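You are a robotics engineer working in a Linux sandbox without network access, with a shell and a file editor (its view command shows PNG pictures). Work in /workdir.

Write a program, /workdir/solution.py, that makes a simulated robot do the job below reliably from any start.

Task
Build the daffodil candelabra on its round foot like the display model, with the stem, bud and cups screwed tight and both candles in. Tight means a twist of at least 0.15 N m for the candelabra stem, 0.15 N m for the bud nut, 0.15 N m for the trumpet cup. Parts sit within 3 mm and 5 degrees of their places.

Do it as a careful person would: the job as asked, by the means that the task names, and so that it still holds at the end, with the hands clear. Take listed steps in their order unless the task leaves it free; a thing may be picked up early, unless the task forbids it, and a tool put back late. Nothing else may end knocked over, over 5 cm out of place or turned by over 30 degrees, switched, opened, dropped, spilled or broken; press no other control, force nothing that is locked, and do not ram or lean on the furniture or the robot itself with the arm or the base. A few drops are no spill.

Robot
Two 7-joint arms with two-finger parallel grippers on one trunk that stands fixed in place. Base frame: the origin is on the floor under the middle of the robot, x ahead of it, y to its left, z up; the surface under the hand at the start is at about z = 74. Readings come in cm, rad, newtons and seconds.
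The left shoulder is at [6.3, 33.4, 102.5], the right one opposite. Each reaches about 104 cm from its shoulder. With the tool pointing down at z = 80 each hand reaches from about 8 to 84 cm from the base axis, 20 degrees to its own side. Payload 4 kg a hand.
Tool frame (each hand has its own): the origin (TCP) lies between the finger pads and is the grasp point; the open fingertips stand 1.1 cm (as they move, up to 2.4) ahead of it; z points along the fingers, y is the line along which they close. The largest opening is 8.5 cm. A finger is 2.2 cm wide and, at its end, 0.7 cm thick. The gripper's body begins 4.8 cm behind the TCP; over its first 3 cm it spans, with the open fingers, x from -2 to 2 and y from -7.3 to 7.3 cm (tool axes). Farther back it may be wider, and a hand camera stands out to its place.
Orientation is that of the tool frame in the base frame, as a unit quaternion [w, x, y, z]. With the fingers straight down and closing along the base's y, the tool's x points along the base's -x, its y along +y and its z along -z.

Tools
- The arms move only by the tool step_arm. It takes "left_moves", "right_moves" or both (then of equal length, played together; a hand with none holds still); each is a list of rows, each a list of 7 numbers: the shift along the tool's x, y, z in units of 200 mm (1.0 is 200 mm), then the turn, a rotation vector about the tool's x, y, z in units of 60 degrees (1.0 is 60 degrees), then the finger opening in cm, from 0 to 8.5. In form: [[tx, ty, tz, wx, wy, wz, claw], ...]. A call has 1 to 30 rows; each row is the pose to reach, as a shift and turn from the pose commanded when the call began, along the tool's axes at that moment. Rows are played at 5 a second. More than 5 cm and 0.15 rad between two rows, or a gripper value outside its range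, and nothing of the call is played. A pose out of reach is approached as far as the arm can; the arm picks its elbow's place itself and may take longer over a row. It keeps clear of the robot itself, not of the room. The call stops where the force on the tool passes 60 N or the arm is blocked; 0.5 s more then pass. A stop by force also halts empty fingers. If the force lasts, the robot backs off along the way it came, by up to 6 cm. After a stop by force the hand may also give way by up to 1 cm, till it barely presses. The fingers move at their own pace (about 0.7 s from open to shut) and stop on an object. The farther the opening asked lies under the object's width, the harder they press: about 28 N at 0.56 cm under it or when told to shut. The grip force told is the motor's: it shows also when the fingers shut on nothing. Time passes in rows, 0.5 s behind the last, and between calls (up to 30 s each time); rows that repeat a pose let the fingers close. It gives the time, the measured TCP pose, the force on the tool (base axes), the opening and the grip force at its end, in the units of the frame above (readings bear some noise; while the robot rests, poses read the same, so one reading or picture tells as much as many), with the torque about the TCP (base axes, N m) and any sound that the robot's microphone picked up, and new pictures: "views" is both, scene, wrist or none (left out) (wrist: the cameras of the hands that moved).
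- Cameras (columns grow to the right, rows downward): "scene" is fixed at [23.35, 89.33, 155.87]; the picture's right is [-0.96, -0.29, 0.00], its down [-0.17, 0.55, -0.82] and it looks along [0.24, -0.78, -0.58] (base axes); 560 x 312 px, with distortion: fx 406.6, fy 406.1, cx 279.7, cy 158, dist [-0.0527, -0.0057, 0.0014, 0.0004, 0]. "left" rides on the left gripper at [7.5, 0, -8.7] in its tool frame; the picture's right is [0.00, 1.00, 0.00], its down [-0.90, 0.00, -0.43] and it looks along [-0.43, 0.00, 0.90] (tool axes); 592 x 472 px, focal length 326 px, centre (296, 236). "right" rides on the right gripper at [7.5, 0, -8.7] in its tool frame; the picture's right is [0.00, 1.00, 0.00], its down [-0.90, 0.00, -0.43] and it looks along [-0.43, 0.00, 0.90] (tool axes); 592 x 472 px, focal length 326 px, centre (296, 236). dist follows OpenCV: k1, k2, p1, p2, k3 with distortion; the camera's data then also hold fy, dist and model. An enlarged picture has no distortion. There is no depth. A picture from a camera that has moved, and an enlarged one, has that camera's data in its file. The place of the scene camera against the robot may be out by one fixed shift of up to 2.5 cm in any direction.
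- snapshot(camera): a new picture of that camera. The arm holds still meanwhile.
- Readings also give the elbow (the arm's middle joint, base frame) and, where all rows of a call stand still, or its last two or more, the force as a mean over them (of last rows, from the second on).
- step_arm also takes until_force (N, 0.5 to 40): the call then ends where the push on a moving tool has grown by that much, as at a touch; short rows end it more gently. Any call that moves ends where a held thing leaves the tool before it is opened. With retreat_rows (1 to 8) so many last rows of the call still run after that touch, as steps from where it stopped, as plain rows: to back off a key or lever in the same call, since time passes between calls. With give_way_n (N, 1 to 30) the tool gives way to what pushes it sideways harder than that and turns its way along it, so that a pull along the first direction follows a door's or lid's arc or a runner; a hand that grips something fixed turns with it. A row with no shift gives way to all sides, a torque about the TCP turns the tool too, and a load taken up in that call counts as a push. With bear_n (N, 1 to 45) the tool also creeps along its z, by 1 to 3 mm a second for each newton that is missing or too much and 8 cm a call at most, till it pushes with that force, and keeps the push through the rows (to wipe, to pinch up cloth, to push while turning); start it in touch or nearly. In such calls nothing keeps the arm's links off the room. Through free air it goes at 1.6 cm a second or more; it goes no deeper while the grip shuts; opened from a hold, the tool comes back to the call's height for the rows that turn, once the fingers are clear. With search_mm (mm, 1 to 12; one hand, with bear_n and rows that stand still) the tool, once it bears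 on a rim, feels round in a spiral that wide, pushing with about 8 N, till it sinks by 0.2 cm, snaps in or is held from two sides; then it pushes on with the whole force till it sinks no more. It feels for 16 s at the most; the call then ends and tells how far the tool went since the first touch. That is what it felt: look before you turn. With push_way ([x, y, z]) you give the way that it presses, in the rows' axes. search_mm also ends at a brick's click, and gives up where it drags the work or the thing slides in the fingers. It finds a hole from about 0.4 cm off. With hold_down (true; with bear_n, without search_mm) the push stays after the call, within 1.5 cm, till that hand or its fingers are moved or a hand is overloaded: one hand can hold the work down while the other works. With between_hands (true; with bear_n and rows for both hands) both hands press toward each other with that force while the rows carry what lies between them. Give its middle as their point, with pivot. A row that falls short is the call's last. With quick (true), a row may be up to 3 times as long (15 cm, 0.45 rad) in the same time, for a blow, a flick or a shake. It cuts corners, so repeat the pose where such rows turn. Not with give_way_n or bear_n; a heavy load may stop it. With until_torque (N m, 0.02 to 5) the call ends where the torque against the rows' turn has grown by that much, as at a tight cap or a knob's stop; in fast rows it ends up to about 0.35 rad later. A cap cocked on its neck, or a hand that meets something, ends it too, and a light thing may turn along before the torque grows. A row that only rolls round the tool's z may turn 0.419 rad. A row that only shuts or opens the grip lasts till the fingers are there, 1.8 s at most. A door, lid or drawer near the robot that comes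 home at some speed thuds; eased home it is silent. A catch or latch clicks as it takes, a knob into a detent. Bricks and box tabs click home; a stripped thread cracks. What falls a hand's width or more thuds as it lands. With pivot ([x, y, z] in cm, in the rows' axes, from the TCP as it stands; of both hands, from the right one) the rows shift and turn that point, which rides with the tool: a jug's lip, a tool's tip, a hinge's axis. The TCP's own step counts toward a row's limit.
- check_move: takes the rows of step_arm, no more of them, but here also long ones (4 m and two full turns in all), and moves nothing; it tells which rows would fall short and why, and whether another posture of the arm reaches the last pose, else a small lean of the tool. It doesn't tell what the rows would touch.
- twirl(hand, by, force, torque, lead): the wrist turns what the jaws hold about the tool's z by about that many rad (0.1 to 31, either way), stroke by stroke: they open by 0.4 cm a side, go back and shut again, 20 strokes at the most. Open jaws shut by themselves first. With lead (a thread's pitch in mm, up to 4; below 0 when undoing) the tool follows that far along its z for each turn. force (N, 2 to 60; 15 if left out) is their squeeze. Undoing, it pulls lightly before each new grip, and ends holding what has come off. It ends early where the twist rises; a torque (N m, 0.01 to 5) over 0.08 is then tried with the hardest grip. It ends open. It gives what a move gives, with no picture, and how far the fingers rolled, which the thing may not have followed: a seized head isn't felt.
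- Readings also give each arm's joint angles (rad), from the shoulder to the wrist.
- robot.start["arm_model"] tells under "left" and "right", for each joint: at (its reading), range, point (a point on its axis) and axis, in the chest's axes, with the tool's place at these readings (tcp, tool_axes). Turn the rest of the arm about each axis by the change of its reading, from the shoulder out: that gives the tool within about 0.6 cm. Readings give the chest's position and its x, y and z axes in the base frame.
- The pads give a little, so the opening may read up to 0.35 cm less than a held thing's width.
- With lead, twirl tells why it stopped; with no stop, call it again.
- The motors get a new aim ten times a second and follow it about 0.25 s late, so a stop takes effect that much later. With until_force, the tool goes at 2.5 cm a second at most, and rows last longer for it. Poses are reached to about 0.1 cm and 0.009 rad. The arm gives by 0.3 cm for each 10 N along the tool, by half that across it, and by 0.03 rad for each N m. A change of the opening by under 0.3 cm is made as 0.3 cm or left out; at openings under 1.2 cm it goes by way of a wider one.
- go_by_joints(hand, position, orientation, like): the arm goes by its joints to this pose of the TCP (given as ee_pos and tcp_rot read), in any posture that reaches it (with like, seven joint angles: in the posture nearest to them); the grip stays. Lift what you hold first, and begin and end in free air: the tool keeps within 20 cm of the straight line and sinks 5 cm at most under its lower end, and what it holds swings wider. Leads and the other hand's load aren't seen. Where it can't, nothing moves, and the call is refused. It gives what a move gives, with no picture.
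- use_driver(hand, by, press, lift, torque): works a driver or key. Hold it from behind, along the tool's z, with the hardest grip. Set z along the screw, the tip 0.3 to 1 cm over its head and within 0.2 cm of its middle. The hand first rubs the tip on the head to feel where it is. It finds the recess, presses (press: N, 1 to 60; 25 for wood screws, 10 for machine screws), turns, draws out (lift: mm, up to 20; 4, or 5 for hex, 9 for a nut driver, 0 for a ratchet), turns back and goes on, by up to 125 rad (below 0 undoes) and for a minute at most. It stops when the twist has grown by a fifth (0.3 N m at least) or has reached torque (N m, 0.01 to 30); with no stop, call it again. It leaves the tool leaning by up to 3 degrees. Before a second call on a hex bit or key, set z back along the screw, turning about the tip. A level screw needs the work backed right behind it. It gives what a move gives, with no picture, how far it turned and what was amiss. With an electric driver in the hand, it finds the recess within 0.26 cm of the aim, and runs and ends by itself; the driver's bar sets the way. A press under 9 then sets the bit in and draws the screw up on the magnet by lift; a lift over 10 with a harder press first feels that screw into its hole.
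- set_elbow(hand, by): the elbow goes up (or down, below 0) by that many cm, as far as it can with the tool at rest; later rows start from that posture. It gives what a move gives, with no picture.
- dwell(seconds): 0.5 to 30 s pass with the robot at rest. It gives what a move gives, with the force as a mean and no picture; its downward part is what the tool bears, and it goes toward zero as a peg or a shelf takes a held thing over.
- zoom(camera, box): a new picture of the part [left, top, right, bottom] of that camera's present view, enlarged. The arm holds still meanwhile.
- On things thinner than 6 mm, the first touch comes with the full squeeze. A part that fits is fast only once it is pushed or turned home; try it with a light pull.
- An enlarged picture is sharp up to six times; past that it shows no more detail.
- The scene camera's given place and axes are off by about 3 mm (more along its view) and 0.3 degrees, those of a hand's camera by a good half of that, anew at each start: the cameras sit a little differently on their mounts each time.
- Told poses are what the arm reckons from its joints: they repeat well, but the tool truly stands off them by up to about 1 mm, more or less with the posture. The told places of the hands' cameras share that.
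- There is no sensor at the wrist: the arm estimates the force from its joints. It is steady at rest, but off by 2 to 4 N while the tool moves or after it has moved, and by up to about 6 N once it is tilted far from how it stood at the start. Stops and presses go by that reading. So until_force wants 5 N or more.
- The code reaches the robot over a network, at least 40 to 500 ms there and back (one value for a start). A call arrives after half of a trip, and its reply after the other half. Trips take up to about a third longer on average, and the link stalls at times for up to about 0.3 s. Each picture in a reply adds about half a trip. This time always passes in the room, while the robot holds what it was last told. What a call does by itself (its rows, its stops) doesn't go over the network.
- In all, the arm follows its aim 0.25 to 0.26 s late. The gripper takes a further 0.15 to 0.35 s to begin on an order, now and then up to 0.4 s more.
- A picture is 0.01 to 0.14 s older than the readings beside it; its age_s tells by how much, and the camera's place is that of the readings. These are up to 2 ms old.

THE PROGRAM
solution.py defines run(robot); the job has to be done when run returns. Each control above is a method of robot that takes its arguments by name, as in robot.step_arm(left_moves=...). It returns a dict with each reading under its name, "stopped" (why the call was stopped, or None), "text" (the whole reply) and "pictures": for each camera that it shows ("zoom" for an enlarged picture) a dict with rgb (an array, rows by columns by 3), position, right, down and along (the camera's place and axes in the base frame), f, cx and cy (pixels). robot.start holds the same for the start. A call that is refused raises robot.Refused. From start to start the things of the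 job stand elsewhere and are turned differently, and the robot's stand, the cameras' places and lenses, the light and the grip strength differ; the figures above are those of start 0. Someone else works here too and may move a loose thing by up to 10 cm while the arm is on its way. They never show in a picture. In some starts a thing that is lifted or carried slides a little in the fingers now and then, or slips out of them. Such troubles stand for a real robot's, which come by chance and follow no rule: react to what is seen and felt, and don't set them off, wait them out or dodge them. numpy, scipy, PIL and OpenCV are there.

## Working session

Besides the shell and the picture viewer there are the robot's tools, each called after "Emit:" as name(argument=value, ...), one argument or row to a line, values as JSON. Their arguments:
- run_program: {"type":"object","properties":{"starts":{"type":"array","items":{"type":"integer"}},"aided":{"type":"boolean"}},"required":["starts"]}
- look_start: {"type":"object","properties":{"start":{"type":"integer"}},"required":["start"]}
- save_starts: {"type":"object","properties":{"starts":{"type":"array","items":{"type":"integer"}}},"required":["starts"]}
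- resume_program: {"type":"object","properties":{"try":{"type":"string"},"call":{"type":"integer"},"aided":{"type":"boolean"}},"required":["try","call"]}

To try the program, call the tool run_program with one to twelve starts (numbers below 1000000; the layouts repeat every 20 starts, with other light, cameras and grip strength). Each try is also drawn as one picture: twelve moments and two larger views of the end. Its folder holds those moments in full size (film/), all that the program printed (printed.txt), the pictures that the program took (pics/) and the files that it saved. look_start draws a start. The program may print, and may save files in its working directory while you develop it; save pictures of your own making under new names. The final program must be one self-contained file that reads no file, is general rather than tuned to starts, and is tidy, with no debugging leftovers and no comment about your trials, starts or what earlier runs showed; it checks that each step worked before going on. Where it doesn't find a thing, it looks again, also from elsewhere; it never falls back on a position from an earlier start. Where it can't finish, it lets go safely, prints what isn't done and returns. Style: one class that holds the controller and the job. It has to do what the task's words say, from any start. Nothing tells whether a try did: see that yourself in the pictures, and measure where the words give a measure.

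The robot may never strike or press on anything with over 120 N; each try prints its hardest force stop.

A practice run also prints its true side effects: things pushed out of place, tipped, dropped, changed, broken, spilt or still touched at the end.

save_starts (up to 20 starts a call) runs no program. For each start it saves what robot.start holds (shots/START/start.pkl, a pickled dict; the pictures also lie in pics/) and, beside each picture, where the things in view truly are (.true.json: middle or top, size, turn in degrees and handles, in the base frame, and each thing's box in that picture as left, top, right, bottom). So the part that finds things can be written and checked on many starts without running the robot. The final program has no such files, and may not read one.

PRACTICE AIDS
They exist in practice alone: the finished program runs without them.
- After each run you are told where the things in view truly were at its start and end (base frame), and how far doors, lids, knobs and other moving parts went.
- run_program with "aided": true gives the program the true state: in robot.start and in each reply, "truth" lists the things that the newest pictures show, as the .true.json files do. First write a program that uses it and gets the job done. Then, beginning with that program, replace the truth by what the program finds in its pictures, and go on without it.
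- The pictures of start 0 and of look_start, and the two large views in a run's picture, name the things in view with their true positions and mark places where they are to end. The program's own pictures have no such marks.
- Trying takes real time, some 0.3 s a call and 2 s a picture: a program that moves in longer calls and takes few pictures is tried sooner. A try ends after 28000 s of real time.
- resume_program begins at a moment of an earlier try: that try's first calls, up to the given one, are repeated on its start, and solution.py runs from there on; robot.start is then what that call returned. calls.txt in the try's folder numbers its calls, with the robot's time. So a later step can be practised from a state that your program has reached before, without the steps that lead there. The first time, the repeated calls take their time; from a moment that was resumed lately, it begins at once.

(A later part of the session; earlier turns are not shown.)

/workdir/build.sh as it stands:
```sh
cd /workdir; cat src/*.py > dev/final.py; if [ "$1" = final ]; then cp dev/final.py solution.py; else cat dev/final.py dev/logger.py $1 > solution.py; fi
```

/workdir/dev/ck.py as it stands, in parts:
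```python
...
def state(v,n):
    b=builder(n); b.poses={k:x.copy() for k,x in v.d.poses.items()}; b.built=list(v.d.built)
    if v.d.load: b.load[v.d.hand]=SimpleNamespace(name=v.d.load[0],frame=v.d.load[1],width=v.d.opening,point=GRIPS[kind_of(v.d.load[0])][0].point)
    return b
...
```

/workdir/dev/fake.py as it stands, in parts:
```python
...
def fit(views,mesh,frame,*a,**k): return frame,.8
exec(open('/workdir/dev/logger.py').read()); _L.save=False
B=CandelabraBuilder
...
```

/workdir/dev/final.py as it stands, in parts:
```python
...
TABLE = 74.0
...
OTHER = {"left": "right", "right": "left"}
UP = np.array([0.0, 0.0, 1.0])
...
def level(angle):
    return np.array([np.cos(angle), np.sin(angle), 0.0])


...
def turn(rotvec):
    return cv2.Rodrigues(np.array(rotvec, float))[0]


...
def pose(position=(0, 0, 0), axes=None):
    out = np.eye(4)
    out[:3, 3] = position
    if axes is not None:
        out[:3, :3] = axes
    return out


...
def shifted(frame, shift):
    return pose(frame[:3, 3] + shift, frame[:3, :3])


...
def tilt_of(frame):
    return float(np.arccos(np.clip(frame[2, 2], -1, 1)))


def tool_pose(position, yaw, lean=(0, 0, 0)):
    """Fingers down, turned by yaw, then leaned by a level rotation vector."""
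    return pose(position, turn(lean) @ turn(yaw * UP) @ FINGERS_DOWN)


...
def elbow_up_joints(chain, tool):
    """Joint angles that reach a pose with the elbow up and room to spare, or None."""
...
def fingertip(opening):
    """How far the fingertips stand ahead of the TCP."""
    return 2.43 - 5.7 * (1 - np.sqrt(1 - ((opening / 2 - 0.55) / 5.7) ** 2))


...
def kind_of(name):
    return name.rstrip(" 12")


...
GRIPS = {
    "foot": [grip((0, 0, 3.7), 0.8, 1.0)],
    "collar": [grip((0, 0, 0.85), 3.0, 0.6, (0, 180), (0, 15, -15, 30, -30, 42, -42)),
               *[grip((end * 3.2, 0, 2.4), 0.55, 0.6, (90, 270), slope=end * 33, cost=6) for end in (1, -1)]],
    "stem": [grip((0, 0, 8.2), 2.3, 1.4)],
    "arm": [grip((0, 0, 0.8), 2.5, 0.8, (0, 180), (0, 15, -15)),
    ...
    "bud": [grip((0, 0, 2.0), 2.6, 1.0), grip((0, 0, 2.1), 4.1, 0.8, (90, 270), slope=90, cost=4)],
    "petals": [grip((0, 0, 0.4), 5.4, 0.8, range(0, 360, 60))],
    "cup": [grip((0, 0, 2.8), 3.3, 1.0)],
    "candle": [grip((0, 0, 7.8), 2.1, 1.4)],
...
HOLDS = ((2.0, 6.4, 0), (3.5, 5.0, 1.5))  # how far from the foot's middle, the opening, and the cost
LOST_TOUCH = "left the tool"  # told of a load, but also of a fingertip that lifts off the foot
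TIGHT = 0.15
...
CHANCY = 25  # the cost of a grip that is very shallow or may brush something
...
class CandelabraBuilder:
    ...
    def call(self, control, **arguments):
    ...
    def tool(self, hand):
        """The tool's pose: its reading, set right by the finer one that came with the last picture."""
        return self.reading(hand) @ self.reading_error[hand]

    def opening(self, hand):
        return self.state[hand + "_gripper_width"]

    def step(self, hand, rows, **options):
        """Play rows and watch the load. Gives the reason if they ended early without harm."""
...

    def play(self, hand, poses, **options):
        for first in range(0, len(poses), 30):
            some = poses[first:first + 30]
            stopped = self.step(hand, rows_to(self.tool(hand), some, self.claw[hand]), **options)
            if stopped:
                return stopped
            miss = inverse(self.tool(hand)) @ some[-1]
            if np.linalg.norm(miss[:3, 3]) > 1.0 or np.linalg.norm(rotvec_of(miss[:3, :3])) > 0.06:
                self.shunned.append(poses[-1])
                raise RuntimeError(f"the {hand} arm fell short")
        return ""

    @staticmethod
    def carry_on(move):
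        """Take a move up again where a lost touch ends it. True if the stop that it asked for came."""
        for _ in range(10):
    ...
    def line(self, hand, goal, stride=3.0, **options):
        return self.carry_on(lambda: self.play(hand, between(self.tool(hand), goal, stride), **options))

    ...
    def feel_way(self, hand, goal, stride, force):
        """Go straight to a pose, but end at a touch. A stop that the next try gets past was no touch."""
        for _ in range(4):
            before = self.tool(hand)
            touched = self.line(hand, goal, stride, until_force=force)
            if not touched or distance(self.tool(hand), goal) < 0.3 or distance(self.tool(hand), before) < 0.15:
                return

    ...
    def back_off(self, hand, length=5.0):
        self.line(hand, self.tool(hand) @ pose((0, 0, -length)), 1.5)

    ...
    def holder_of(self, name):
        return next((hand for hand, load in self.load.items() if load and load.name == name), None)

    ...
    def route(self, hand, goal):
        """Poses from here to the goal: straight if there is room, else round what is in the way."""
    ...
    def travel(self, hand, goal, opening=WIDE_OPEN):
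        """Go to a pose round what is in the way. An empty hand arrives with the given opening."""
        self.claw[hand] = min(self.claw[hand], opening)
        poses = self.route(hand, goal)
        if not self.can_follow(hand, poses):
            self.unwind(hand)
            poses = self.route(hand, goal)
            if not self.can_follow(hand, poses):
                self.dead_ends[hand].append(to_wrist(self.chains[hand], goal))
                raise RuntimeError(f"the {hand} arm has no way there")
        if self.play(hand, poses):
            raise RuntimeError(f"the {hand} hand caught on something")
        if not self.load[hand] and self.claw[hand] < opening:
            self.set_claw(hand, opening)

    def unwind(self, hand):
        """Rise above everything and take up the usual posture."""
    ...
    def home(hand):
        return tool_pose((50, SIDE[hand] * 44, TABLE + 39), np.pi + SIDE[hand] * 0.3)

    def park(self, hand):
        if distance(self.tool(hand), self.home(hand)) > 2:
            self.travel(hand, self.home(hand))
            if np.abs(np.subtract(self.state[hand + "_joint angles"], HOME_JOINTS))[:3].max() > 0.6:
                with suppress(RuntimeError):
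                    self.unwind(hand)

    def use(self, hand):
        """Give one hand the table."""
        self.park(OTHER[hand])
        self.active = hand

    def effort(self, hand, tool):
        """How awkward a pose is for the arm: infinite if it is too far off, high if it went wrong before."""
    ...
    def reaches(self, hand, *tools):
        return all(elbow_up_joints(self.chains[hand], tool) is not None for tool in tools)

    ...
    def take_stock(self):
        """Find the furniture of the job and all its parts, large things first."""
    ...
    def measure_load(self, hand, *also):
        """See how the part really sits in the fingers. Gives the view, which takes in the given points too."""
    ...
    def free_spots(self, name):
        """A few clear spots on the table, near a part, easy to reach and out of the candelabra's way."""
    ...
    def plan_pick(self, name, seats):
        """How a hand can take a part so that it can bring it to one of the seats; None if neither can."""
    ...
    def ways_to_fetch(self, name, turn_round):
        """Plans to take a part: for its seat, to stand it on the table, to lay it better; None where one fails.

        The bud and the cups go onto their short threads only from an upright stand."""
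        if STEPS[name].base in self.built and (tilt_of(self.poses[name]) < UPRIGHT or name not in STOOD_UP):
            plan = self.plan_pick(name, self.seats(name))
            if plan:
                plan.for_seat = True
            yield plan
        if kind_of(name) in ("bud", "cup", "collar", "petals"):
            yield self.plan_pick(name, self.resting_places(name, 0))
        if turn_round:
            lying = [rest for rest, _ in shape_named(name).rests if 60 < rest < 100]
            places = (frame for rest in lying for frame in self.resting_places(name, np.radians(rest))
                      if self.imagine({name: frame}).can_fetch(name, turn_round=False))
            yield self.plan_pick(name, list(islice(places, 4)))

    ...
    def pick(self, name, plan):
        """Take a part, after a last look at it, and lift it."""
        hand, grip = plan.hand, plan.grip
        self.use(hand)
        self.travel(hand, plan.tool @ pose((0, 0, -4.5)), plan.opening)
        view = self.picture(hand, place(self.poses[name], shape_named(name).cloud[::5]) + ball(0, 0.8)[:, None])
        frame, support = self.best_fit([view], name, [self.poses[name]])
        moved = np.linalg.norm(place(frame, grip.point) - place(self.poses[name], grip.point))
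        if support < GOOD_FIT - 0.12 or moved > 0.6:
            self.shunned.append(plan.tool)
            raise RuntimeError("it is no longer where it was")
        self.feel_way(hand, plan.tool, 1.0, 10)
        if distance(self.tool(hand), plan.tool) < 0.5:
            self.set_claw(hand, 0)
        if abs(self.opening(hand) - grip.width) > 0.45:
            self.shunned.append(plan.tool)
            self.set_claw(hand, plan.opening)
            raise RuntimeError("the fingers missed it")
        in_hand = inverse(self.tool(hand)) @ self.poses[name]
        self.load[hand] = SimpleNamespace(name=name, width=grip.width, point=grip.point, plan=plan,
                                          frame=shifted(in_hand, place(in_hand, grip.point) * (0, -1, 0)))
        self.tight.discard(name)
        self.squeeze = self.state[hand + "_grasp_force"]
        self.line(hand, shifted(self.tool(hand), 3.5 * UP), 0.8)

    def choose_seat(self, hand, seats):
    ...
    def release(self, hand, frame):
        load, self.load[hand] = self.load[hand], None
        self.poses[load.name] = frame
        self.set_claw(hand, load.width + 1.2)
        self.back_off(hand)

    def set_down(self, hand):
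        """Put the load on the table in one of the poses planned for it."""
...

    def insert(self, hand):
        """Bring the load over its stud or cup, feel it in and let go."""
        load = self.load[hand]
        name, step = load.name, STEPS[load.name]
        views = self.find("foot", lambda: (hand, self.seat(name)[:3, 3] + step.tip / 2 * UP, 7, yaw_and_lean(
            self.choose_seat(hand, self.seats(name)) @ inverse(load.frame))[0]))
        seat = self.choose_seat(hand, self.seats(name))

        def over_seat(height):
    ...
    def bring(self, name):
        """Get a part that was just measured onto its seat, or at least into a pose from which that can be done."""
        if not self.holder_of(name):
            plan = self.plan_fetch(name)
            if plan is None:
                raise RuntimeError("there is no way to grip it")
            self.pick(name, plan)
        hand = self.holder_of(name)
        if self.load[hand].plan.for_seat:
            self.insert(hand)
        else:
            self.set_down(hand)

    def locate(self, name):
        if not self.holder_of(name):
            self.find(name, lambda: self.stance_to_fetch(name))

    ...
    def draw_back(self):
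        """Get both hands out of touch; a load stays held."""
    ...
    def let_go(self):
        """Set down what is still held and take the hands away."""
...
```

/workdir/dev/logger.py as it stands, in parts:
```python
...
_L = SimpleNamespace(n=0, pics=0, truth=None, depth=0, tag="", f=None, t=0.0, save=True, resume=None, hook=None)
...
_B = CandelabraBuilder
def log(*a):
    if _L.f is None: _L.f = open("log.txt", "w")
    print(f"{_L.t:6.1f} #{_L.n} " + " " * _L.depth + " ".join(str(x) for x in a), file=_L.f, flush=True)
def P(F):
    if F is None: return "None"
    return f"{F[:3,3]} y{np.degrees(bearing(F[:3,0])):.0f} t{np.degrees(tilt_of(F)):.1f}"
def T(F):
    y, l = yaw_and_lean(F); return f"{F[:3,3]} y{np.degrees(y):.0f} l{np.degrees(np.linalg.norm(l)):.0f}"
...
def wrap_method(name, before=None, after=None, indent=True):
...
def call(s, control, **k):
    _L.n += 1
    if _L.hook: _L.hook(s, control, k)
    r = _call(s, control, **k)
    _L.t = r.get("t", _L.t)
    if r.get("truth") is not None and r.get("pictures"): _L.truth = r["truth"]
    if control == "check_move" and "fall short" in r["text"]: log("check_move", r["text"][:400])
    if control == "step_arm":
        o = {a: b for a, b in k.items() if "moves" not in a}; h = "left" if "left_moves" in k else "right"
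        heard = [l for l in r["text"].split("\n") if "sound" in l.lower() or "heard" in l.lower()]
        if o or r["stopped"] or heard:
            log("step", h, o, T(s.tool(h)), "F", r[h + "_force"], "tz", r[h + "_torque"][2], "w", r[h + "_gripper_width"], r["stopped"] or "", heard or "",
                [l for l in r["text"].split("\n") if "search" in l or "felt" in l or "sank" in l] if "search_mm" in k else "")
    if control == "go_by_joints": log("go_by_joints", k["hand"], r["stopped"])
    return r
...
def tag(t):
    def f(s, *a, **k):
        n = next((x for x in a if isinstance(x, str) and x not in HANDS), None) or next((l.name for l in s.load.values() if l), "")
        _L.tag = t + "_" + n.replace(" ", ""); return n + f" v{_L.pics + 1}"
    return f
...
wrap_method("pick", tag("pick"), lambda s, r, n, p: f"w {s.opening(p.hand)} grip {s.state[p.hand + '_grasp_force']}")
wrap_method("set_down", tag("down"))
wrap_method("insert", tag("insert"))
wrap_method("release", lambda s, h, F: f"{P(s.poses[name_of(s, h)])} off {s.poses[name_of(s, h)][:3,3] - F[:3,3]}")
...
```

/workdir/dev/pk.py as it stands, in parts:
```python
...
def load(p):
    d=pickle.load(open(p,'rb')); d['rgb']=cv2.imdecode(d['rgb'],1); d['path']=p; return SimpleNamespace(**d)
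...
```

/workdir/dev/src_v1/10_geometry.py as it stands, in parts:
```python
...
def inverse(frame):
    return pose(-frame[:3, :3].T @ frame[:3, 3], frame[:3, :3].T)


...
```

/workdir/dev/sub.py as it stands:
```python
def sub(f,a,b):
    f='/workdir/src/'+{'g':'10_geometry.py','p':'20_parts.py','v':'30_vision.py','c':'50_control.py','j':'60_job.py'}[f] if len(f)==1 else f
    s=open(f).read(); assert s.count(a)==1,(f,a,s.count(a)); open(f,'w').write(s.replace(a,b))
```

View /tmp/scenes.png

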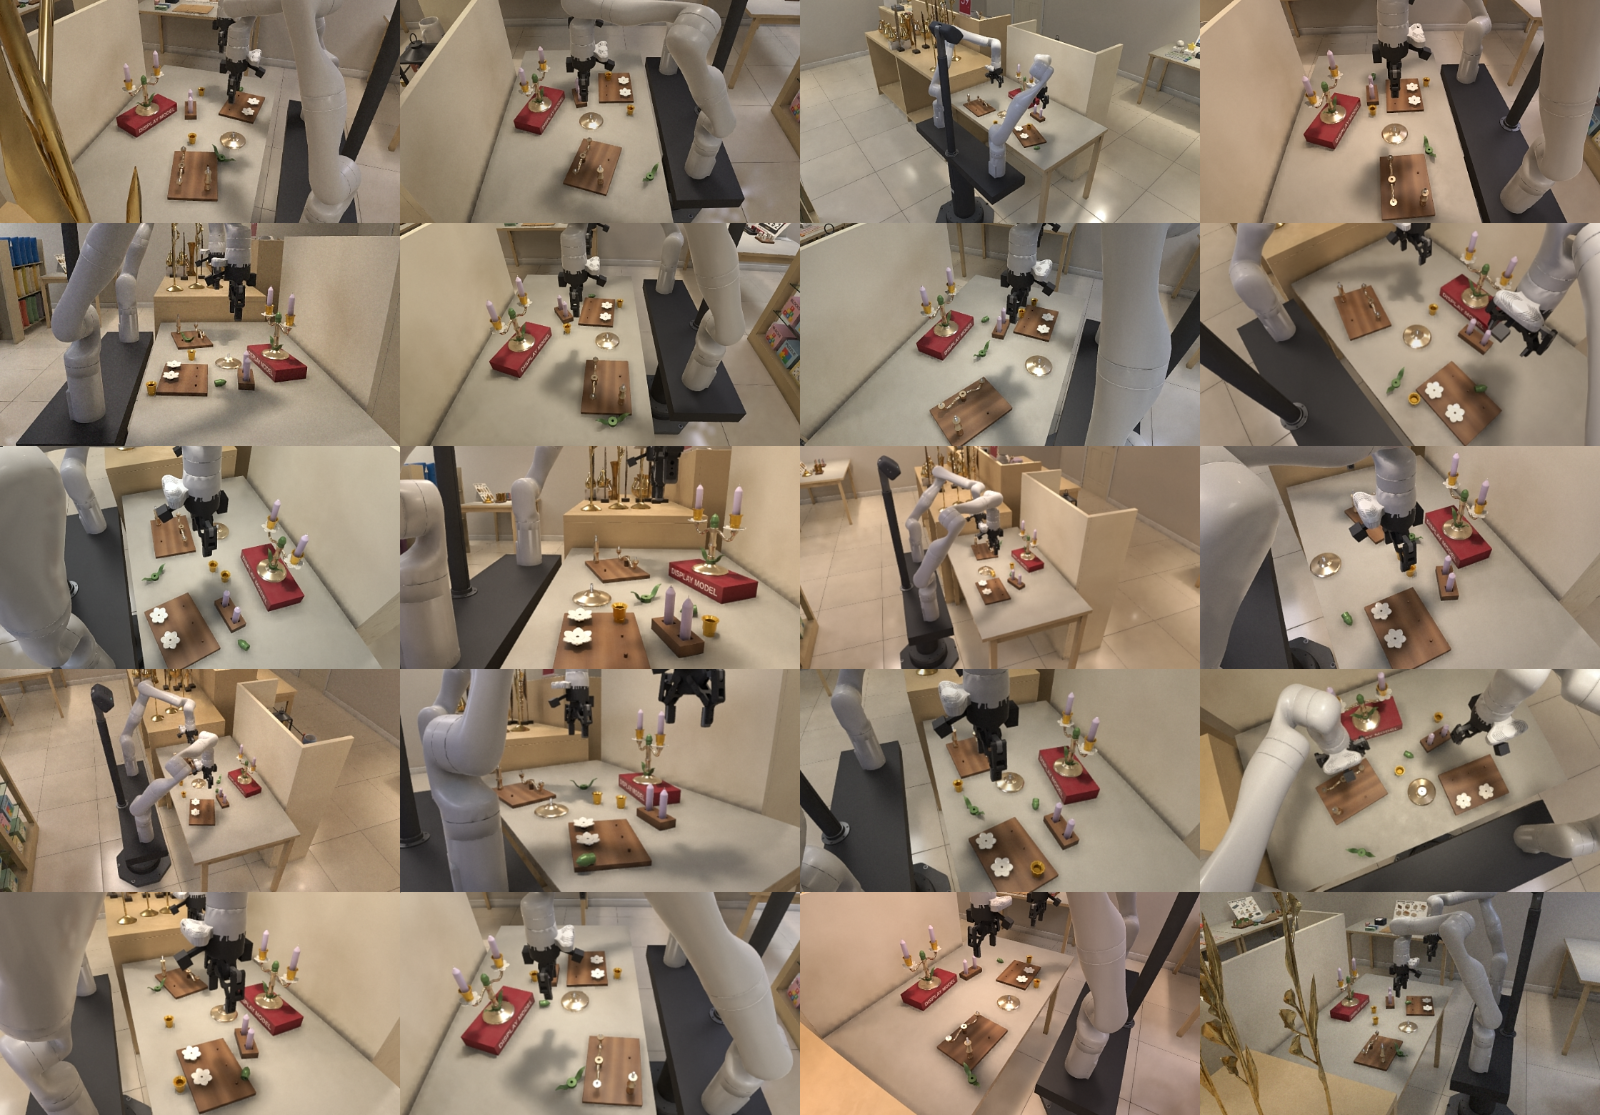

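View /workdir/runs/022_start115/film/02_109s.png

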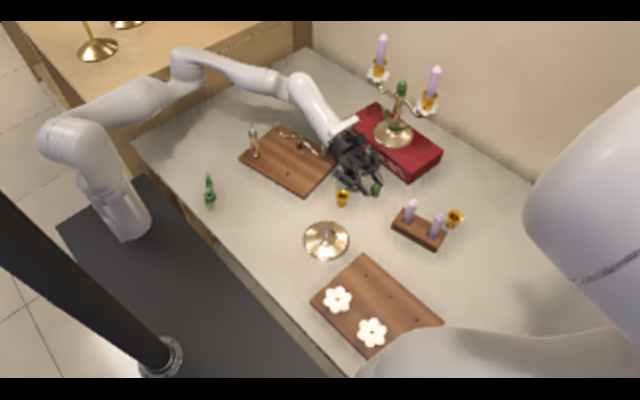

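```bash
cd /workdir && cat > dev/t_elbow.py <<'E'

def run(robot):
    b=_B(robot); _L.save=False; h="left"
    def show(t): print(t, np.round(b.state[h+"_elbow"],1), np.round(b.state[h+"_joint angles"],2), T(b.tool(h)), b.state["t"])
    b.park("right"); b.travel(h,b.home(h)); b.unwind(h); show("home")
    goal=tool_pose((56,0,92),np.radians(86),np.radians(65)*level(np.pi+0.1))
    print(T(goal), goal[:3,2], elbow_up_joints(b.chains[h],goal))
    ps=b.route(h,goal)
    for k in range(0,len(ps),4):
        b.play(h,ps[k:k+4]); show(f"row {k}")
    r=b.call("set_elbow",hand=h,by=20); show("set"); print(r["text"][:200])
    for k in range(3):
        b.line(h,shifted(b.tool(h),-1.0*UP),0.2); show("down 1 in 6 rows")
    b.call("set_elbow",hand=h,by=20); show("set")
    for k in range(2):
        b.step(h,[[0]*6+[8.5]]*8); show("still 8")
    for k in range(3):
        b.back_off(h,2); show("back")
    b.call("set_elbow",hand=h,by=20); show("set")
    ps=b.route(h,b.home(h))
    for k in range(0,len(ps),4):
        b.play(h,ps[k:k+4]); show(f"row {k}")
E
bash build.sh dev/t_elbow.py
```

```text
(no output)
```

Emit:
run_program(
  starts=[115],
  aided=true,
)

```text
start 115: the program ran to its end; ended at 55 s after 28 calls; force stops 0; side effects: none; picture: runs/023_start115/film.png
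truly, at the start (base frame, cm): candelabra foot middle [37.1, -3.3, 76.3], turned 90.0 degrees; leaf collar middle [24.6, 26.3, 76.1], turned -125.0 degrees; candelabra arm middle [52.2, 22.6, 78.6], turned -80.0 degrees; petal ring middle [27.7, -16.1, 77.0], turned -90.0 degrees; lilac candle middle [54.0, -13.7, 79.8], turned -80.0 degrees; petal ring middle [27.8, -25.6, 77.0], turned -90.0 degrees; lilac candle middle [55.1, -20.2, 79.8], turned -80.0 degrees; candelabra stem middle [41.6, 28.4, 80.8], turned -80.0 degrees; bud nut middle [52.5, -4.4, 75.2], turned -106.0 degrees; trumpet cup middle [62.3, -21.2, 75.9], turned -40.0 degrees; trumpet cup middle [47.5, 1.7, 75.9], turned 141.0 degrees; parts board middle [47.8, 21.8, 76.4], turned -80.0 degrees; finished display model middle [71.6, 6.1, 92.1], turned -94.0 degrees; candle block middle [54.5, -16.9, 75.3], turned -80.0 degrees; parts board middle [32.2, -23.1, 75.5], turned -90.0 degrees; display riser middle [71.6, 6.1, 76.5], turned -94.0 degrees
truly, at the end (base frame, cm): candelabra foot middle [37.1, -3.3, 76.3], turned 90.0 degrees; leaf collar middle [24.6, 26.3, 76.1], turned -125.0 degrees; candelabra arm middle [52.2, 22.6, 78.6], turned -80.0 degrees; petal ring middle [27.7, -16.1, 77.0], turned -90.0 degrees; lilac candle middle [54.0, -13.7, 79.8], turned -80.0 degrees; petal ring middle [27.8, -25.6, 77.0], turned -90.0 degrees; lilac candle middle [55.1, -20.2, 79.8], turned -80.0 degrees; candelabra stem middle [41.6, 28.4, 80.8], turned -80.0 degrees; bud nut middle [52.5, -4.4, 75.2], turned -106.0 degrees; trumpet cup middle [62.3, -21.2, 75.9], turned -40.0 degrees; trumpet cup middle [47.5, 1.7, 75.9], turned 141.0 degrees; parts board middle [47.8, 21.8, 76.4], turned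 -80.0 degrees
.73  0.52 -0.92  1.42  0.02  1.3   0.27] [ 52.06  28.67 105.74] y158 l23 18.1
row 8 [ 23.8  50.4 136.4] [-0.74  0.65 -1.05  1.56 -0.02  1.05  0.56] [ 53.15  20.98 102.04] y139 l34 19.8
row 12 [ 29.1  53.8 130.9] [-0.7   0.84 -1.17  1.66  0.01  0.79  0.85] [54.19 13.39 98.39] y120 l45 21.4
row 16 [ 35.5  55.7 122.1] [-0.63  1.1  -1.26  1.74  0.13  0.52  1.15] [55.2   5.78 94.75] y100 l56 22.9
row 20 [ 40.   55.3 113.2] [-0.56  1.33 -1.31  1.74  0.27  0.36  1.39] [56.08  0.07 91.98] y86 l65 24.2
set [ 37.   35.8 130.8] [-0.07  0.84 -0.27  1.75 -1.38  0.93  2.65] [56.08  0.03 92.  ] y86 l65 28.9
t: 28.9
left_ee_pos: [56.08, 0.03, 92.0]
left_tcp_rot: [-0.326, -0.575, 0.615, -0.429]
left_force: [0.3, -1.9, 4.0]
left_torque: [0.54, -0.13, -0.1]
left_gripper_width: 8.51
left_grasp_force: 0.1
left
down 1 in 6 rows [ 37.6  35.9 130.1] [-0.07  0.86 -0.27  1.76 -1.39  0.92  2.68] [56.07  0.04 91.02] y86 l65 30.9
down 1 in 6 rows [ 38.2  36.  129.5] [-0.07  0.88 -0.28  1.76 -1.4   0.92  2.7 ] [56.08  0.05 90.01] y86 l65 32.9
down 1 in 6 rows [ 38.7  36.  128.7] [-0.08  0.9  -0.28  1.76 -1.41  0.91  2.73] [56.11  0.05 89.02] y86 l65 34.8
set [ 38.3  32.1 129.4] [ 0.04  0.88 -0.09  1.76 -1.49  1.03  2.75] [56.07  0.03 88.99] y86 l65 36.2
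still 8 [ 38.3  32.1 129.4] [ 0.04  0.88 -0.09  1.76 -1.49  1.03  2.75] [56.07  0.04 88.98] y86 l65 38.6
still 8 [ 38.3  32.1 129.4] [ 0.04  0.88 -0.09  1.76 -1.49  1.03  2.75] [56.07  0.04 88.98] y86 l65 40.9
back [ 37.7  33.1 130.2] [ 0.01  0.85 -0.08  1.78 -1.46  1.06  2.74] [55.82  1.85 89.87] y86 l65 42.0
back [ 37.1  34.1 130.9] [-0.02  0.83 -0.07  1.78 -1.42  1.09  2.72] [55.73  3.69 90.75] y86 l65 43.2
back [ 36.4  35.1 131.5] [-0.05  0.81 -0.06  1.79 -1.39  1.12  2.71] [55.5   5.49 91.55] y86 l65 44.4
set [ 36.5  35.1 131.4] [-0.05  0.81 -0.06  1.79 -1.39  1.12  2.71] [55.51  5.47 91.52] y86 l65 45.4
row 0 [ 30.6  34.3 136.6] [-0.03  0.62  0.08  1.77 -1.15  1.15  2.13] [54.56 12.15 95.31] y106 l54 47.1
row 4 [ 26.4  33.1 139.3] [ 0.02  0.5   0.26  1.68 -0.92  1.26  1.61] [53.61 18.94 98.91] y125 l43 48.6
row 8 [ 23.1  32.2 140.9] [ 0.08  0.41  0.39  1.57 -0.71  1.36  1.13] [ 52.55  25.52 102.71] y144 l31 50.2
row 12 [ 21.8  31.7 141.4] [ 0.12  0.38  0.51  1.42 -0.52  1.49  0.72] [ 51.8   32.26 106.56] y163 l20 51.7
row 16 [ 21.5  30.7 141.6] [ 0.19  0.37  0.66  1.29 -0.36  1.6   0.39] [ 50.68  39.04 110.19] y-178 l8 53.3
row 20 [ 21.8  30.4 141.4] [ 0.2   0.38  0.74  1.19 -0.26  1.66  0.16] [ 50.01  43.96 112.99] y-162 l0 54.7
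```

```bash
cd /workdir && cp -r src src_bak_022 && cat > /tmp/e.py <<'E'
exec(open('/workdir/dev/sub.py').read())
sub('c','''LOST_TOUCH =''','''ELBOW_HEIGHT = TABLE + 44
PASSING_PLACES = [pose((48, 0, TABLE + 39), turn([side * np.pi / 2, 0, 0]) @ turn(spin * UP))
                  for side, spin in product((1, -1), np.arange(12) * np.pi / 6)]
LOST_TOUCH =''')
sub('c','''    def play(self, hand, poses, **options):
        for first in range(0, len(poses), 30):
            some = poses[first:first + 30]
''','''    def play(self, hand, poses, mind_elbow=False, **options):
        """Go through poses. With mind_elbow, pause often to lift an elbow that sinks toward the furniture."""
        count = 5 if mind_elbow else 30
        for first in range(0, len(poses), count):
            some = poses[first:first + count]
''')
sub('c','''                raise RuntimeError(f"the {hand} arm fell short")
        return ""''','''                raise RuntimeError(f"the {hand} arm fell short")
            sag = ELBOW_HEIGHT - self.state[hand + "_elbow"][2]
            if mind_elbow and sag > 4:
                with suppress(RuntimeError):
                    self.call("set_elbow", hand=hand, by=float(sag))
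        return ""''')
sub('c','''        if self.play(hand, poses):
''','''        if self.play(hand, poses, mind_elbow=goal[2, 2] > -0.85):
''')
sub('p','''    "petals": [grip((0, 0, 0.4), 5.4, 0.8, range(0, 360, 60))],
''','''    "petals": [grip((0, 0, 0.4), 5.4, 0.8, range(0, 360, 60)),
               grip((0, 0, 0.7), 5.4, 0.8, range(0, 360, 60), cost=-4)],
''')
sub('j','''        """Plans to take a part: for its seat, to stand it on the table, to lay it better; None where one fails.

        The bud and the cups go onto their short threads only from an upright stand."""''','''        """Plans to take a part: for its seat, to stand it up, to turn it over or to lay it better; None for a failure.

        The bud and the cups go onto their short threads only from an upright stand."""''')
sub('j','''        if turn_round:
            lying''','''        if kind_of(name) == "petals" and tilt_of(self.poses[name]) > np.pi / 2:
            yield self.plan_pick(name, PASSING_PLACES)
        if turn_round:
            lying''')
sub('j','''            raise RuntimeError("it is no longer where it was")
        self.feel_way(hand, plan.tool, 1.0, 10)
''','''            raise RuntimeError("it is no longer where it was")
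        self.grasp(name, plan)
        self.line(hand, shifted(self.tool(hand), 3.5 * UP), 0.8)

    def grasp(self, name, plan):
        hand, grip = plan.hand, plan.grip
        self.feel_way(hand, plan.tool, 1.0, 10)
''')
sub('j','''        self.squeeze = self.state[hand + "_grasp_force"]
        self.line(hand, shifted(self.tool(hand), 3.5 * UP), 0.8)
''','''        self.squeeze = self.state[hand + "_grasp_force"]
''')
sub('j','''    def insert(self, hand):''','''    def hand_over(self, hand):
        """Turn the load over: the other hand takes it from the opposite side, its fingers between the giver's."""
        name, taker = self.load[hand].name, OTHER[hand]
        self.travel(hand, self.choose_seat(hand, PASSING_PLACES) @ inverse(self.load[hand].frame))
        self.measure_load(hand)
        grip = GRIPS[kind_of(name)][0]
        point = grip.point + (fingertip(grip.width) - grip.bite) * UP
        tools = [self.poses[name] @ tool_pose(point, yaw) for yaw in np.radians(grip.yaws)]
        tool = min(tools, key=lambda tool: self.effort(taker, tool) + CHANCY * (
            abs(tool[:3, 1] @ self.tool(hand)[:3, 1]) > 0.7 or not self.reaches(taker, tool)))
        plan = SimpleNamespace(hand=taker, tool=tool, grip=grip, opening=grip.width + 1.8, for_seat=True)
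        self.travel(taker, tool @ pose((0, 0, -6)), plan.opening)
        try:
            self.grasp(name, plan)
        except RuntimeError:
            self.back_off(taker)
            raise
        self.release(hand, self.poses[name])
        self.use(taker)

    def insert(self, hand):''')
sub('j','''            self.insert(hand)
        else:''','''            self.insert(hand)
        elif self.load[hand].plan.seats is PASSING_PLACES:
            self.hand_over(hand)
        else:''')
sub('/workdir/dev/logger.py','''wrap_method("set_down", tag("down"))''','''wrap_method("set_down", tag("down"))
wrap_method("hand_over", tag("pass"), lambda s, r, h: f"w {s.opening(OTHER[h])}")''')
sub('/workdir/dev/logger.py','''    if control == "go_by_joints"''','''    if control == "set_elbow": log("set_elbow", k, r[k["hand"] + "_elbow"], np.array(r[k["hand"] + "_joint angles"]), r["stopped"] or "")
    if control == "step_arm" and r[h + "_elbow"][2] < 108: log("LOW ELBOW", h, r[h + "_elbow"])
    if control == "go_by_joints"''')
E
python /tmp/e.py && cat > dev/t_flip.py <<'E'

def run(robot):
    try:
        b=_B(robot); b.take_stock(); name="petals 1"
        b.locate(name)
        plan=b.plan_pick(name,PASSING_PLACES); b.pick(name,plan); h=plan.hand
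        # pass it on from the underside and lay it down upturned
        taker=OTHER[h]
        b.travel(h,b.choose_seat(h,PASSING_PLACES)@inverse(b.load[h].frame)); b.measure_load(h)
        g=GRIPS["petals"][1]; F=b.poses[name]
        tools=[F@pose(g.point-(fingertip(5.4)-0.15)*UP,turn(y*UP)) for y in np.radians(g.yaws)]
        tool=min(tools,key=lambda t:b.effort(taker,t)+25*(abs(t[:3,1]@b.tool(h)[:3,1])>.7 or not b.reaches(taker,t)))
        spots=b.free_spots(name)
        p=SimpleNamespace(hand=taker,tool=tool,grip=g,opening=7.2,for_seat=False,seats=[pose(s+1.2*UP,turn(y*UP)@turn([np.pi,0,0])) for s in spots for y in np.arange(12)*np.pi/6])
        b.travel(taker,tool@pose((0,0,-6)),7.2); b.grasp(name,p); b.release(h,b.poses[name]); b.use(taker)
        b.set_down(taker); b.poses[name][2,3]=TABLE+.8
        b.park(taker)
        for k in range(5):
            try:
                b.locate(name); b.bring(name)
                if b.holder_of(name): break
            except RuntimeError as e: print(e); b.draw_back()
        h=b.holder_of(name); b.measure_load(h)
        b.let_go(); b.locate(name); print(P(b.poses[name]))
    except Exception:
        log(traceback.format_exc()); print("CRASH", traceback.format_exc()[-400:])
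E
bash build.sh dev/t_flip.py
```

```text
(no output)
```

Emit:
run_program(
  starts=[129,119],
  aided=true,
)

```text
start 129: the program ran to its end; ended at 249 s after 129 calls; force stops 0; side effects: none; picture: runs/024_start129/film.png
truly, at the start (base frame, cm): candelabra foot middle [33.3, -1.8, 76.3], turned 102.0 degrees; leaf collar middle [48.4, -2.5, 76.1], turned 36.0 degrees; candelabra arm middle [44.2, 26.1, 78.6], turned -70.0 degrees; petal ring middle [31.8, -17.7, 77.0], turned -86.0 degrees; lilac candle middle [51.5, -19.3, 79.8], turned -71.0 degrees; petal ring middle [32.4, -27.2, 77.0], turned -86.0 degrees; lilac candle middle [53.6, -25.6, 79.8], turned -71.0 degrees; candelabra stem middle [32.7, 29.9, 80.8], turned -70.0 degrees; bud nut middle [58.1, -10.4, 75.2], turned 166.0 degrees; trumpet cup middle [40.7, -17.1, 77.3], turned -86.0 degrees; trumpet cup middle [60.3, -20.0, 75.9], turned 91.0 degrees; finished display model middle [69.6, 10.7, 92.1], turned -67.0 degrees; display riser middle [69.6, 10.7, 76.5], turned -67.0 degrees; parts board middle [40.0, 24.6, 76.4], turned -70.0 degrees; candle block middle [52.5, -22.5, 75.3], turned -71.0 degrees; parts board middle [36.7, -24.4, 75.5], turned -86.0 degrees
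truly, at the end (base frame, cm): candelabra foot middle [33.3, -1.8, 76.3], turned 102.0 degrees; leaf collar middle [48.1, -2.7, 76.1], turned 55.0 degrees; candelabra arm middle [47.1, 30.9, 76.6], turned -40.0 degrees; petal ring middle [31.8, -17.7, 77.0], turned -86.0 degrees; lilac candle middle [51.5, -19.3, 79.8], turned -71.0 degrees; petal ring middle [44.9, -0.5, 74.4], turned -3.0 degrees; lilac candle middle [53.6, -25.6, 79.8], turned -71.0 degrees; candelabra stem middle [31.5, 31.9, 80.8], turned -65.0 degrees; bud nut middle [58.1, -10.4, 75.2], turned 166.0 degrees; trumpet cup middle [40.7, -17.1, 77.3], turned -86.0 degrees; trumpet cup middle [60.3, -20.0, 75.9], turned 91.0 degrees; parts board middle [39.2, 27.2, 76.4], turned -65.0 degrees; parts board middle [36.7, -24.4, 75.5], turned -86.0 degrees; candle block middle [52.5, -22.5, 75.3], turned -71.0 degrees; finished display model middle [69.6, 10.7, 92.1], turned -67.0 degrees; display riser middle [69.6, 10.7, 76.5], turned -67.0 degrees
[44.91 -0.52 74.03] y-3 t0.2

start 119: the program ran to its end; ended at 222 s after 127 calls; force stops 0; side effects: none; picture: runs/024_start119/film.png
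truly, at the start (base frame, cm): candelabra foot middle [47.6, 14.6, 76.3], turned 57.0 degrees; leaf collar middle [42.9, 38.8, 76.3], turned -33.0 degrees; candelabra arm middle [58.0, 40.5, 78.6], turned -89.0 degrees; petal ring middle [42.0, -5.3, 77.0], turned -70.0 degrees; lilac candle middle [65.9, -3.2, 79.8], turned -66.0 degrees; petal ring middle [45.3, -14.2, 77.0], turned -70.0 degrees; lilac candle middle [68.6, -9.2, 79.8], turned -66.0 degrees; candelabra stem middle [48.3, 47.8, 80.8], turned -89.0 degrees; bud nut middle [55.8, -7.6, 76.7], turned -133.0 degrees; trumpet cup middle [66.1, 17.7, 75.9], turned -46.0 degrees; trumpet cup middle [72.3, 7.0, 75.9], turned 115.0 degrees; parts board middle [48.6, -10.4, 75.5], turned -70.0 degrees; parts board middle [53.5, 40.5, 76.4], turned -89.0 degrees; candle block middle [67.2, -6.2, 75.3], turned -66.0 degrees; finished display model middle [87.3, 8.8, 92.1], turned -90.0 degrees
truly, at the end (base frame, cm): candelabra foot middle [47.6, 14.6, 76.3], turned 57.0 degrees; leaf collar middle [42.9, 38.8, 76.3], turned -33.0 degrees; candelabra arm middle [58.0, 40.5, 78.6], turned -89.0 degrees; petal ring middle [41.3, -10.4, 77.0], turned -68.0 degrees; lilac candle middle [65.9, -3.2, 79.8], turned -66.0 degrees; petal ring middle [45.0, 3.9, 74.4], turned -50.0 degrees; lilac candle middle [68.6, -9.2, 79.8], turned -66.0 degrees; candelabra stem middle [48.3, 47.8, 80.8], turned -89.0 degrees; bud nut middle [54.7, -11.9, 76.7], turned 157.0 degrees; trumpet cup middle [74.7, 16.5, 75.9], turned -46.0 degrees; trumpet cup middle [72.3, 7.0, 75.9], turned 115.0 degrees; parts board middle [48.1, -15.2, 75.5], turned -68.0 degrees; candle block middle [67.2, -6.2, 75.3], turned -66.0 degrees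; parts board middle [53.5, 40.5, 76.4], turned -89.0 degrees
[ 41.34 -10.41  76.73] y-8 t0.4
```

```bash
cd /workdir && grep -v "best_fit\|spot ->\| fit sup" runs/024_start129/log.txt | cut -c1-215 | sed -n 12,110p
```

```text
  51.3 #22  unwind -> q[-0.62  0.4  -0.62  1.16  0.23  1.65 -0.24] cpu0.0
  51.3 #22  travel right [ 50. -44. 113.] y163 l0 from q[ 0.    0.53 -0.99  1.09  0.45  1.71  0.72]
  54.9 #24 take_stock -> mislaid set() ['petal board', 'stem board'] cpu34.3
  54.9 #24 find petals 1 v10
  54.9 #24  plan_fetch -> petals 1 left [ 32.43 -27.17  78.6 ] y94 l1 for_seat False sure True w5.4 cpu3.2
  54.9 #24  travel left [ 38.57 -21.2   85.2 ] y94 l0 from q[-0.62  0.4  -0.62  1.16  0.23  1.65 -0.24]
  62.7 #27  travel left [ 25.6  -22.11  85.2 ] y94 l0 from q[ 0.72  1.09 -0.86  0.98  0.76  1.35  0.08]
  64.6 #30  match -> petals 1 [ 32.5  -27.16  76.65] y-26 t0.3 ERR[0.09 0.04 0.05] true [32.4, -27.2, 77.0] y-86.0 t0 cpu0.7
  64.6 #30 pick petals 1 v12
  64.6 #30  travel left [ 32.47 -27.17  82.76] y94 l0 from q[ 0.84  0.99 -0.86  1.23  0.74  1.24 -0.2 ]
  70.3 #34  step left {'until_force': 10} [ 32.56 -27.18  78.38] y94 l0 F [2.0, 1.8, 0.5] tz 0.03 w 7.24   
  73.9 #36 pick -> w 5.35 grip 37.8 cpu0.2
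  73.9 #36 travel left [ 48.01   1.72 113.  ] y180 l90 from q[ 0.9   1.17 -0.81  0.86  0.76  1.36  0.  ]
  82.0 #42 LOW ELBOW left [36.61, 61.41, 107.92]
  84.6 #43 set_elbow {'hand': 'left', 'by': 10.079999999999998} [34.21, 60.3, 117.72] [-0.74  1.22 -1.5   1.88 -0.62  0.51  0.34] 
  84.6 #43 measure_load petals 1 v13
  84.6 #44 measure_load -> [ 47.94  -0.18 113.02] y0 t89.6 inhand [-0.04 -0.    1.36] ERR[ 0.05 -0.08 -0.08] true [47.9, 0.3, 113.1] y0.0 t90 cpu0.1
  84.6 #44 travel right [ 47.89  -7.34 112.97] y-121 l90 from q[-0.55  0.39 -0.5   1.15  0.18  1.65 -0.21]
  95.9 #51 step right {'until_force': 10} [ 47.87  -1.34 112.96] y-120 l91 F [1.6, -2.1, 1.3] tz 0.25 w 7.24   
  97.9 #52 release [ 47.94  -0.18 113.02] y0 t89.6 off [0. 0. 0.]
 101.0 #54 travel left [ 50.  44. 113.] y-163 l0 from q[-0.86  1.2  -1.48  1.87 -0.59  0.64  0.31]
 105.8 #57 set_down petals 1 v14
 105.8 #57  travel right [ 49.95 -10.03  78.4 ] y-150 l0 from q[-0.72  1.08 -1.34  1.89 -0.95  0.63  1.67]
 109.9 #59  measure_load petals 1 v14
 109.9 #60  measure_load -> [49.94 -9.86 77.35] y-90 t179.4 inhand [0.09 0.   1.87] ERR[ 0.03 -0.06  0.05] true [49.9, -9.8, 76.9] y-30.0 t180 cpu0.1
 114.6 #63  step right {'until_force': 6} [ 49.99 -10.08  76.15] y-150 l0 F [-0.8, -0.6, -0.1] tz 0.01 w 5.39   
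 114.6 #63  release [ 50.08 -10.03  74.98] y-90 t179.9 off [ 0.08 -0.03 -0.22]
 117.2 #65 travel right [ 50. -44. 113.] y163 l0 from q[ 0.47  0.71 -0.    1.66 -0.01  0.77  0.06]
 124.2 #68 unwind right [ 49.76 -44.05 112.97] y163 l0 q[-0.07  0.33  0.28  1.2  -0.09  1.62  0.03]
 127.5 #69  go_by_joints right None
 127.5 #69 unwind -> q[-0.62  0.4  -0.63  1.16  0.24  1.65 -0.25] cpu0.0
 127.5 #69 find petals 1 v15
 127.5 #69  plan_fetch -> petals 1 right [50.05 -9.97 76.36] y-150 l15 for_seat False sure False w5.4 cpu6.2
 127.5 #69  travel right [ 54.5  -14.87  82.76] y-150 l0 from q[-0.62  0.4  -0.63  1.16  0.24  1.65 -0.25]
 136.9 #72  travel right [48.   -3.61 82.76] y-150 l0 from q[-0.03  0.84 -0.68  1.53  0.59  0.98 -0.3 ]
 138.7 #75  match -> petals 1 [50.19 -9.97 74.85] y-90 t179.8 ERR[ 0.09 -0.07  0.05] true [50.1, -9.9, 74.4] y-30.0 t180 cpu1.0
 138.7 #75 plan_fetch -> petals 1 right [50.24 -9.94 76.41] y-150 l15 for_seat False sure False w5.4 cpu5.7
 138.7 #75 pick petals 1 v17
 138.7 #75  travel right [51.23 -9.36 80.76] y-150 l15 from q[ 0.23  0.83 -0.67  1.56  0.59  0.97 -0.56]
 149.7 #79  step right {'until_force': 10} [ 50.27 -10.08  76.31] y-150 l15 F [0.3, -0.5, -0.3] tz 0.08 w 7.21   
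 153.3 #81 pick -> w 5.25 grip 37.9 cpu0.2
 153.3 #81 hand_over petals 1 v18
 153.3 #81  travel right [ 48.08  -1.52 113.01] y-165 l90 from q[ 0.17  1.   -0.65  1.31  0.53  1.28 -0.35]
 158.4 #85  measure_load petals 1 v18
 158.4 #86  measure_load -> [ 48.04  -0.05 113.14] y180 t89.7 inhand [0.37 0.03 1.86] ERR[ 0.14 -0.05  0.14] true [47.9, 0.4, 113.0] y1.0 t90 cpu4.4
 158.4 #86  travel left [ 47.98   7.56 113.18] y121 l90 from q[-0.75  0.47 -0.9   1.14  0.36  1.69 -0.35]
 172.8 #93  set_elbow {'hand': 'left', 'by': 6.280000000000001} [29.92, 64.1, 117.6] [-0.89  1.22 -1.51  1.88 -0.55  0.62  1.31] 
 175.8 #94  step left {'until_force': 10} [ 48.07   1.53 113.15] y121 l89 F [0.5, 0.1, -3.5] tz -0.48 w 7.21   
 177.8 #95  release [ 48.04  -0.05 113.14] y180 t89.7 off [0. 0. 0.]
 180.4 #97  travel right [ 50. -44. 113.] y163 l0 from q[-0.69  1.28 -1.48  1.54 -0.34  1.01  0.1 ]
 185.8 #100 hand_over -> w 5.39 cpu4.6
 185.8 #100 measure_load petals 1 v19
 185.8 #101 measure_load -> [ 47.99  -0.01 112.93] y180 t89.6 inhand [-0.22  0.    1.22] ERR[ 0.09 -0.01 -0.07] true [47.9, 0.4, 113.0] y0.0 t90 cpu0.1
 185.8 #101 let_go petals 1 v20
 185.8 #101  set_down petals 1 v20
 185.8 #101  set_down RAISED RuntimeError("the hand can't bring it to its place")
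 193.5 #102  step left {'until_force': 8} [48.05  1.57 98.23] y121 l90 F [0.3, -2.1, -2.0] tz -0.19 w 5.39   
 193.5 #102  LOW ELBOW left [36.91, 61.6, 103.99]
 199.1 #103  step left {'until_force': 8} [48.4   1.87 86.96] y119 l88 F [1.0, -1.0, -2.7] tz -0.46 w 5.39 stopped in row 25 (left hand): the arm was blocked (upper arm on something outside); the commanded pose is n
 199.1 #103  LOW ELBOW left [36.81, 60.99, 96.4]
 200.8 #104  step left {'until_force': 8} [48.76  2.21 85.39] y117 l87 F [-0.2, -0.5, -1.7] tz -0.22 w 5.39 stopped in row 6 (left hand): the arm was blocked (upper arm on something outside); the commanded pose is n
 200.8 #104  LOW ELBOW left [36.9, 60.9, 96.4]
 202.5 #105  step left {'until_force': 8} [49.28  2.54 84.14] y116 l85 F [0.3, -0.9, -3.6] tz -0.32 w 5.39 stopped in row 5 (left hand): the arm was blocked (upper arm on something outside); the commanded pose is no
 202.5 #105  LOW ELBOW left [37.0, 60.78, 96.29]
 204.1 #106  step left {'until_force': 8} [49.58  2.83 83.06] y115 l84 F [1.4, 0.1, -3.2] tz -0.48 w 5.39 stopped in row 5 (left hand): the arm was blocked (upper arm on something outside); the commanded pose is now
 204.1 #106  LOW ELBOW left [37.0, 60.78, 96.29]
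 204.1 #106  release [49.5   1.23 82.7 ] y168 t84.6 off [0. 0. 0.]
 205.3 #107   LOW ELBOW left [37.02, 60.81, 96.39]
 206.7 #108   LOW ELBOW left [34.29, 63.79, 98.11]
 206.7 #108  travel left [ 50.  44. 113.] y-163 l0 from q[-0.81  1.69 -1.14  1.78 -0.22  0.59  1.72]
 213.1 #111 find petals 1 v20
 213.1 #111  plan_fetch -> petals 1 left [49.99  3.38 83.99] y107 l63 for_seat False sure False w5.4 cpu8.3
 213.1 #111  travel left [55.16  5.38 90.99] y107 l0 from q[-0.52  0.38 -0.43  1.16  0.15  1.64 -0.17]
 225.8 #114  travel left [42.72  1.61 90.99] y107 l0 from q[ 0.17  0.83 -0.71  1.23  0.52  1.26  0.41]
 227.7 #117  match -> petals 1 None  cpu8.2
 227.7 #117  travel left [ 41.28   1.19 101.26] y107 l0 from q[ 0.24  0.67 -0.76  1.57  0.5   1.1   0.15]
 237.8 #120  travel left [ 56.6    5.79 101.26] y107 l0 from q[ 0.25  0.55 -0.81  1.41  0.4   1.36  0.21]
 239.9 #123  plan_fetch -> petals 1 left [44.6  -0.67 76.72] y58 l23 for_seat False sure False w5.4 cpu2.8
 239.9 #123  travel left [49.73 -5.22 82.95] y58 l0 from q[ 0.18  0.78 -0.75  0.98  0.5   1.54  0.5 ]
 247.1 #126  travel left [38.68  1.62 82.95] y58 l0 from q[ 0.34  1.01 -0.83  1.26  0.74  1.19  0.93]
 249.1 #129  match -> petals 1 [44.91 -0.52 74.03] y-3 t0.2 ERR[ 0.01 -0.02  0.03] true [44.9, -0.5, 74.4] y-3.0 t0 cpu0.9
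```

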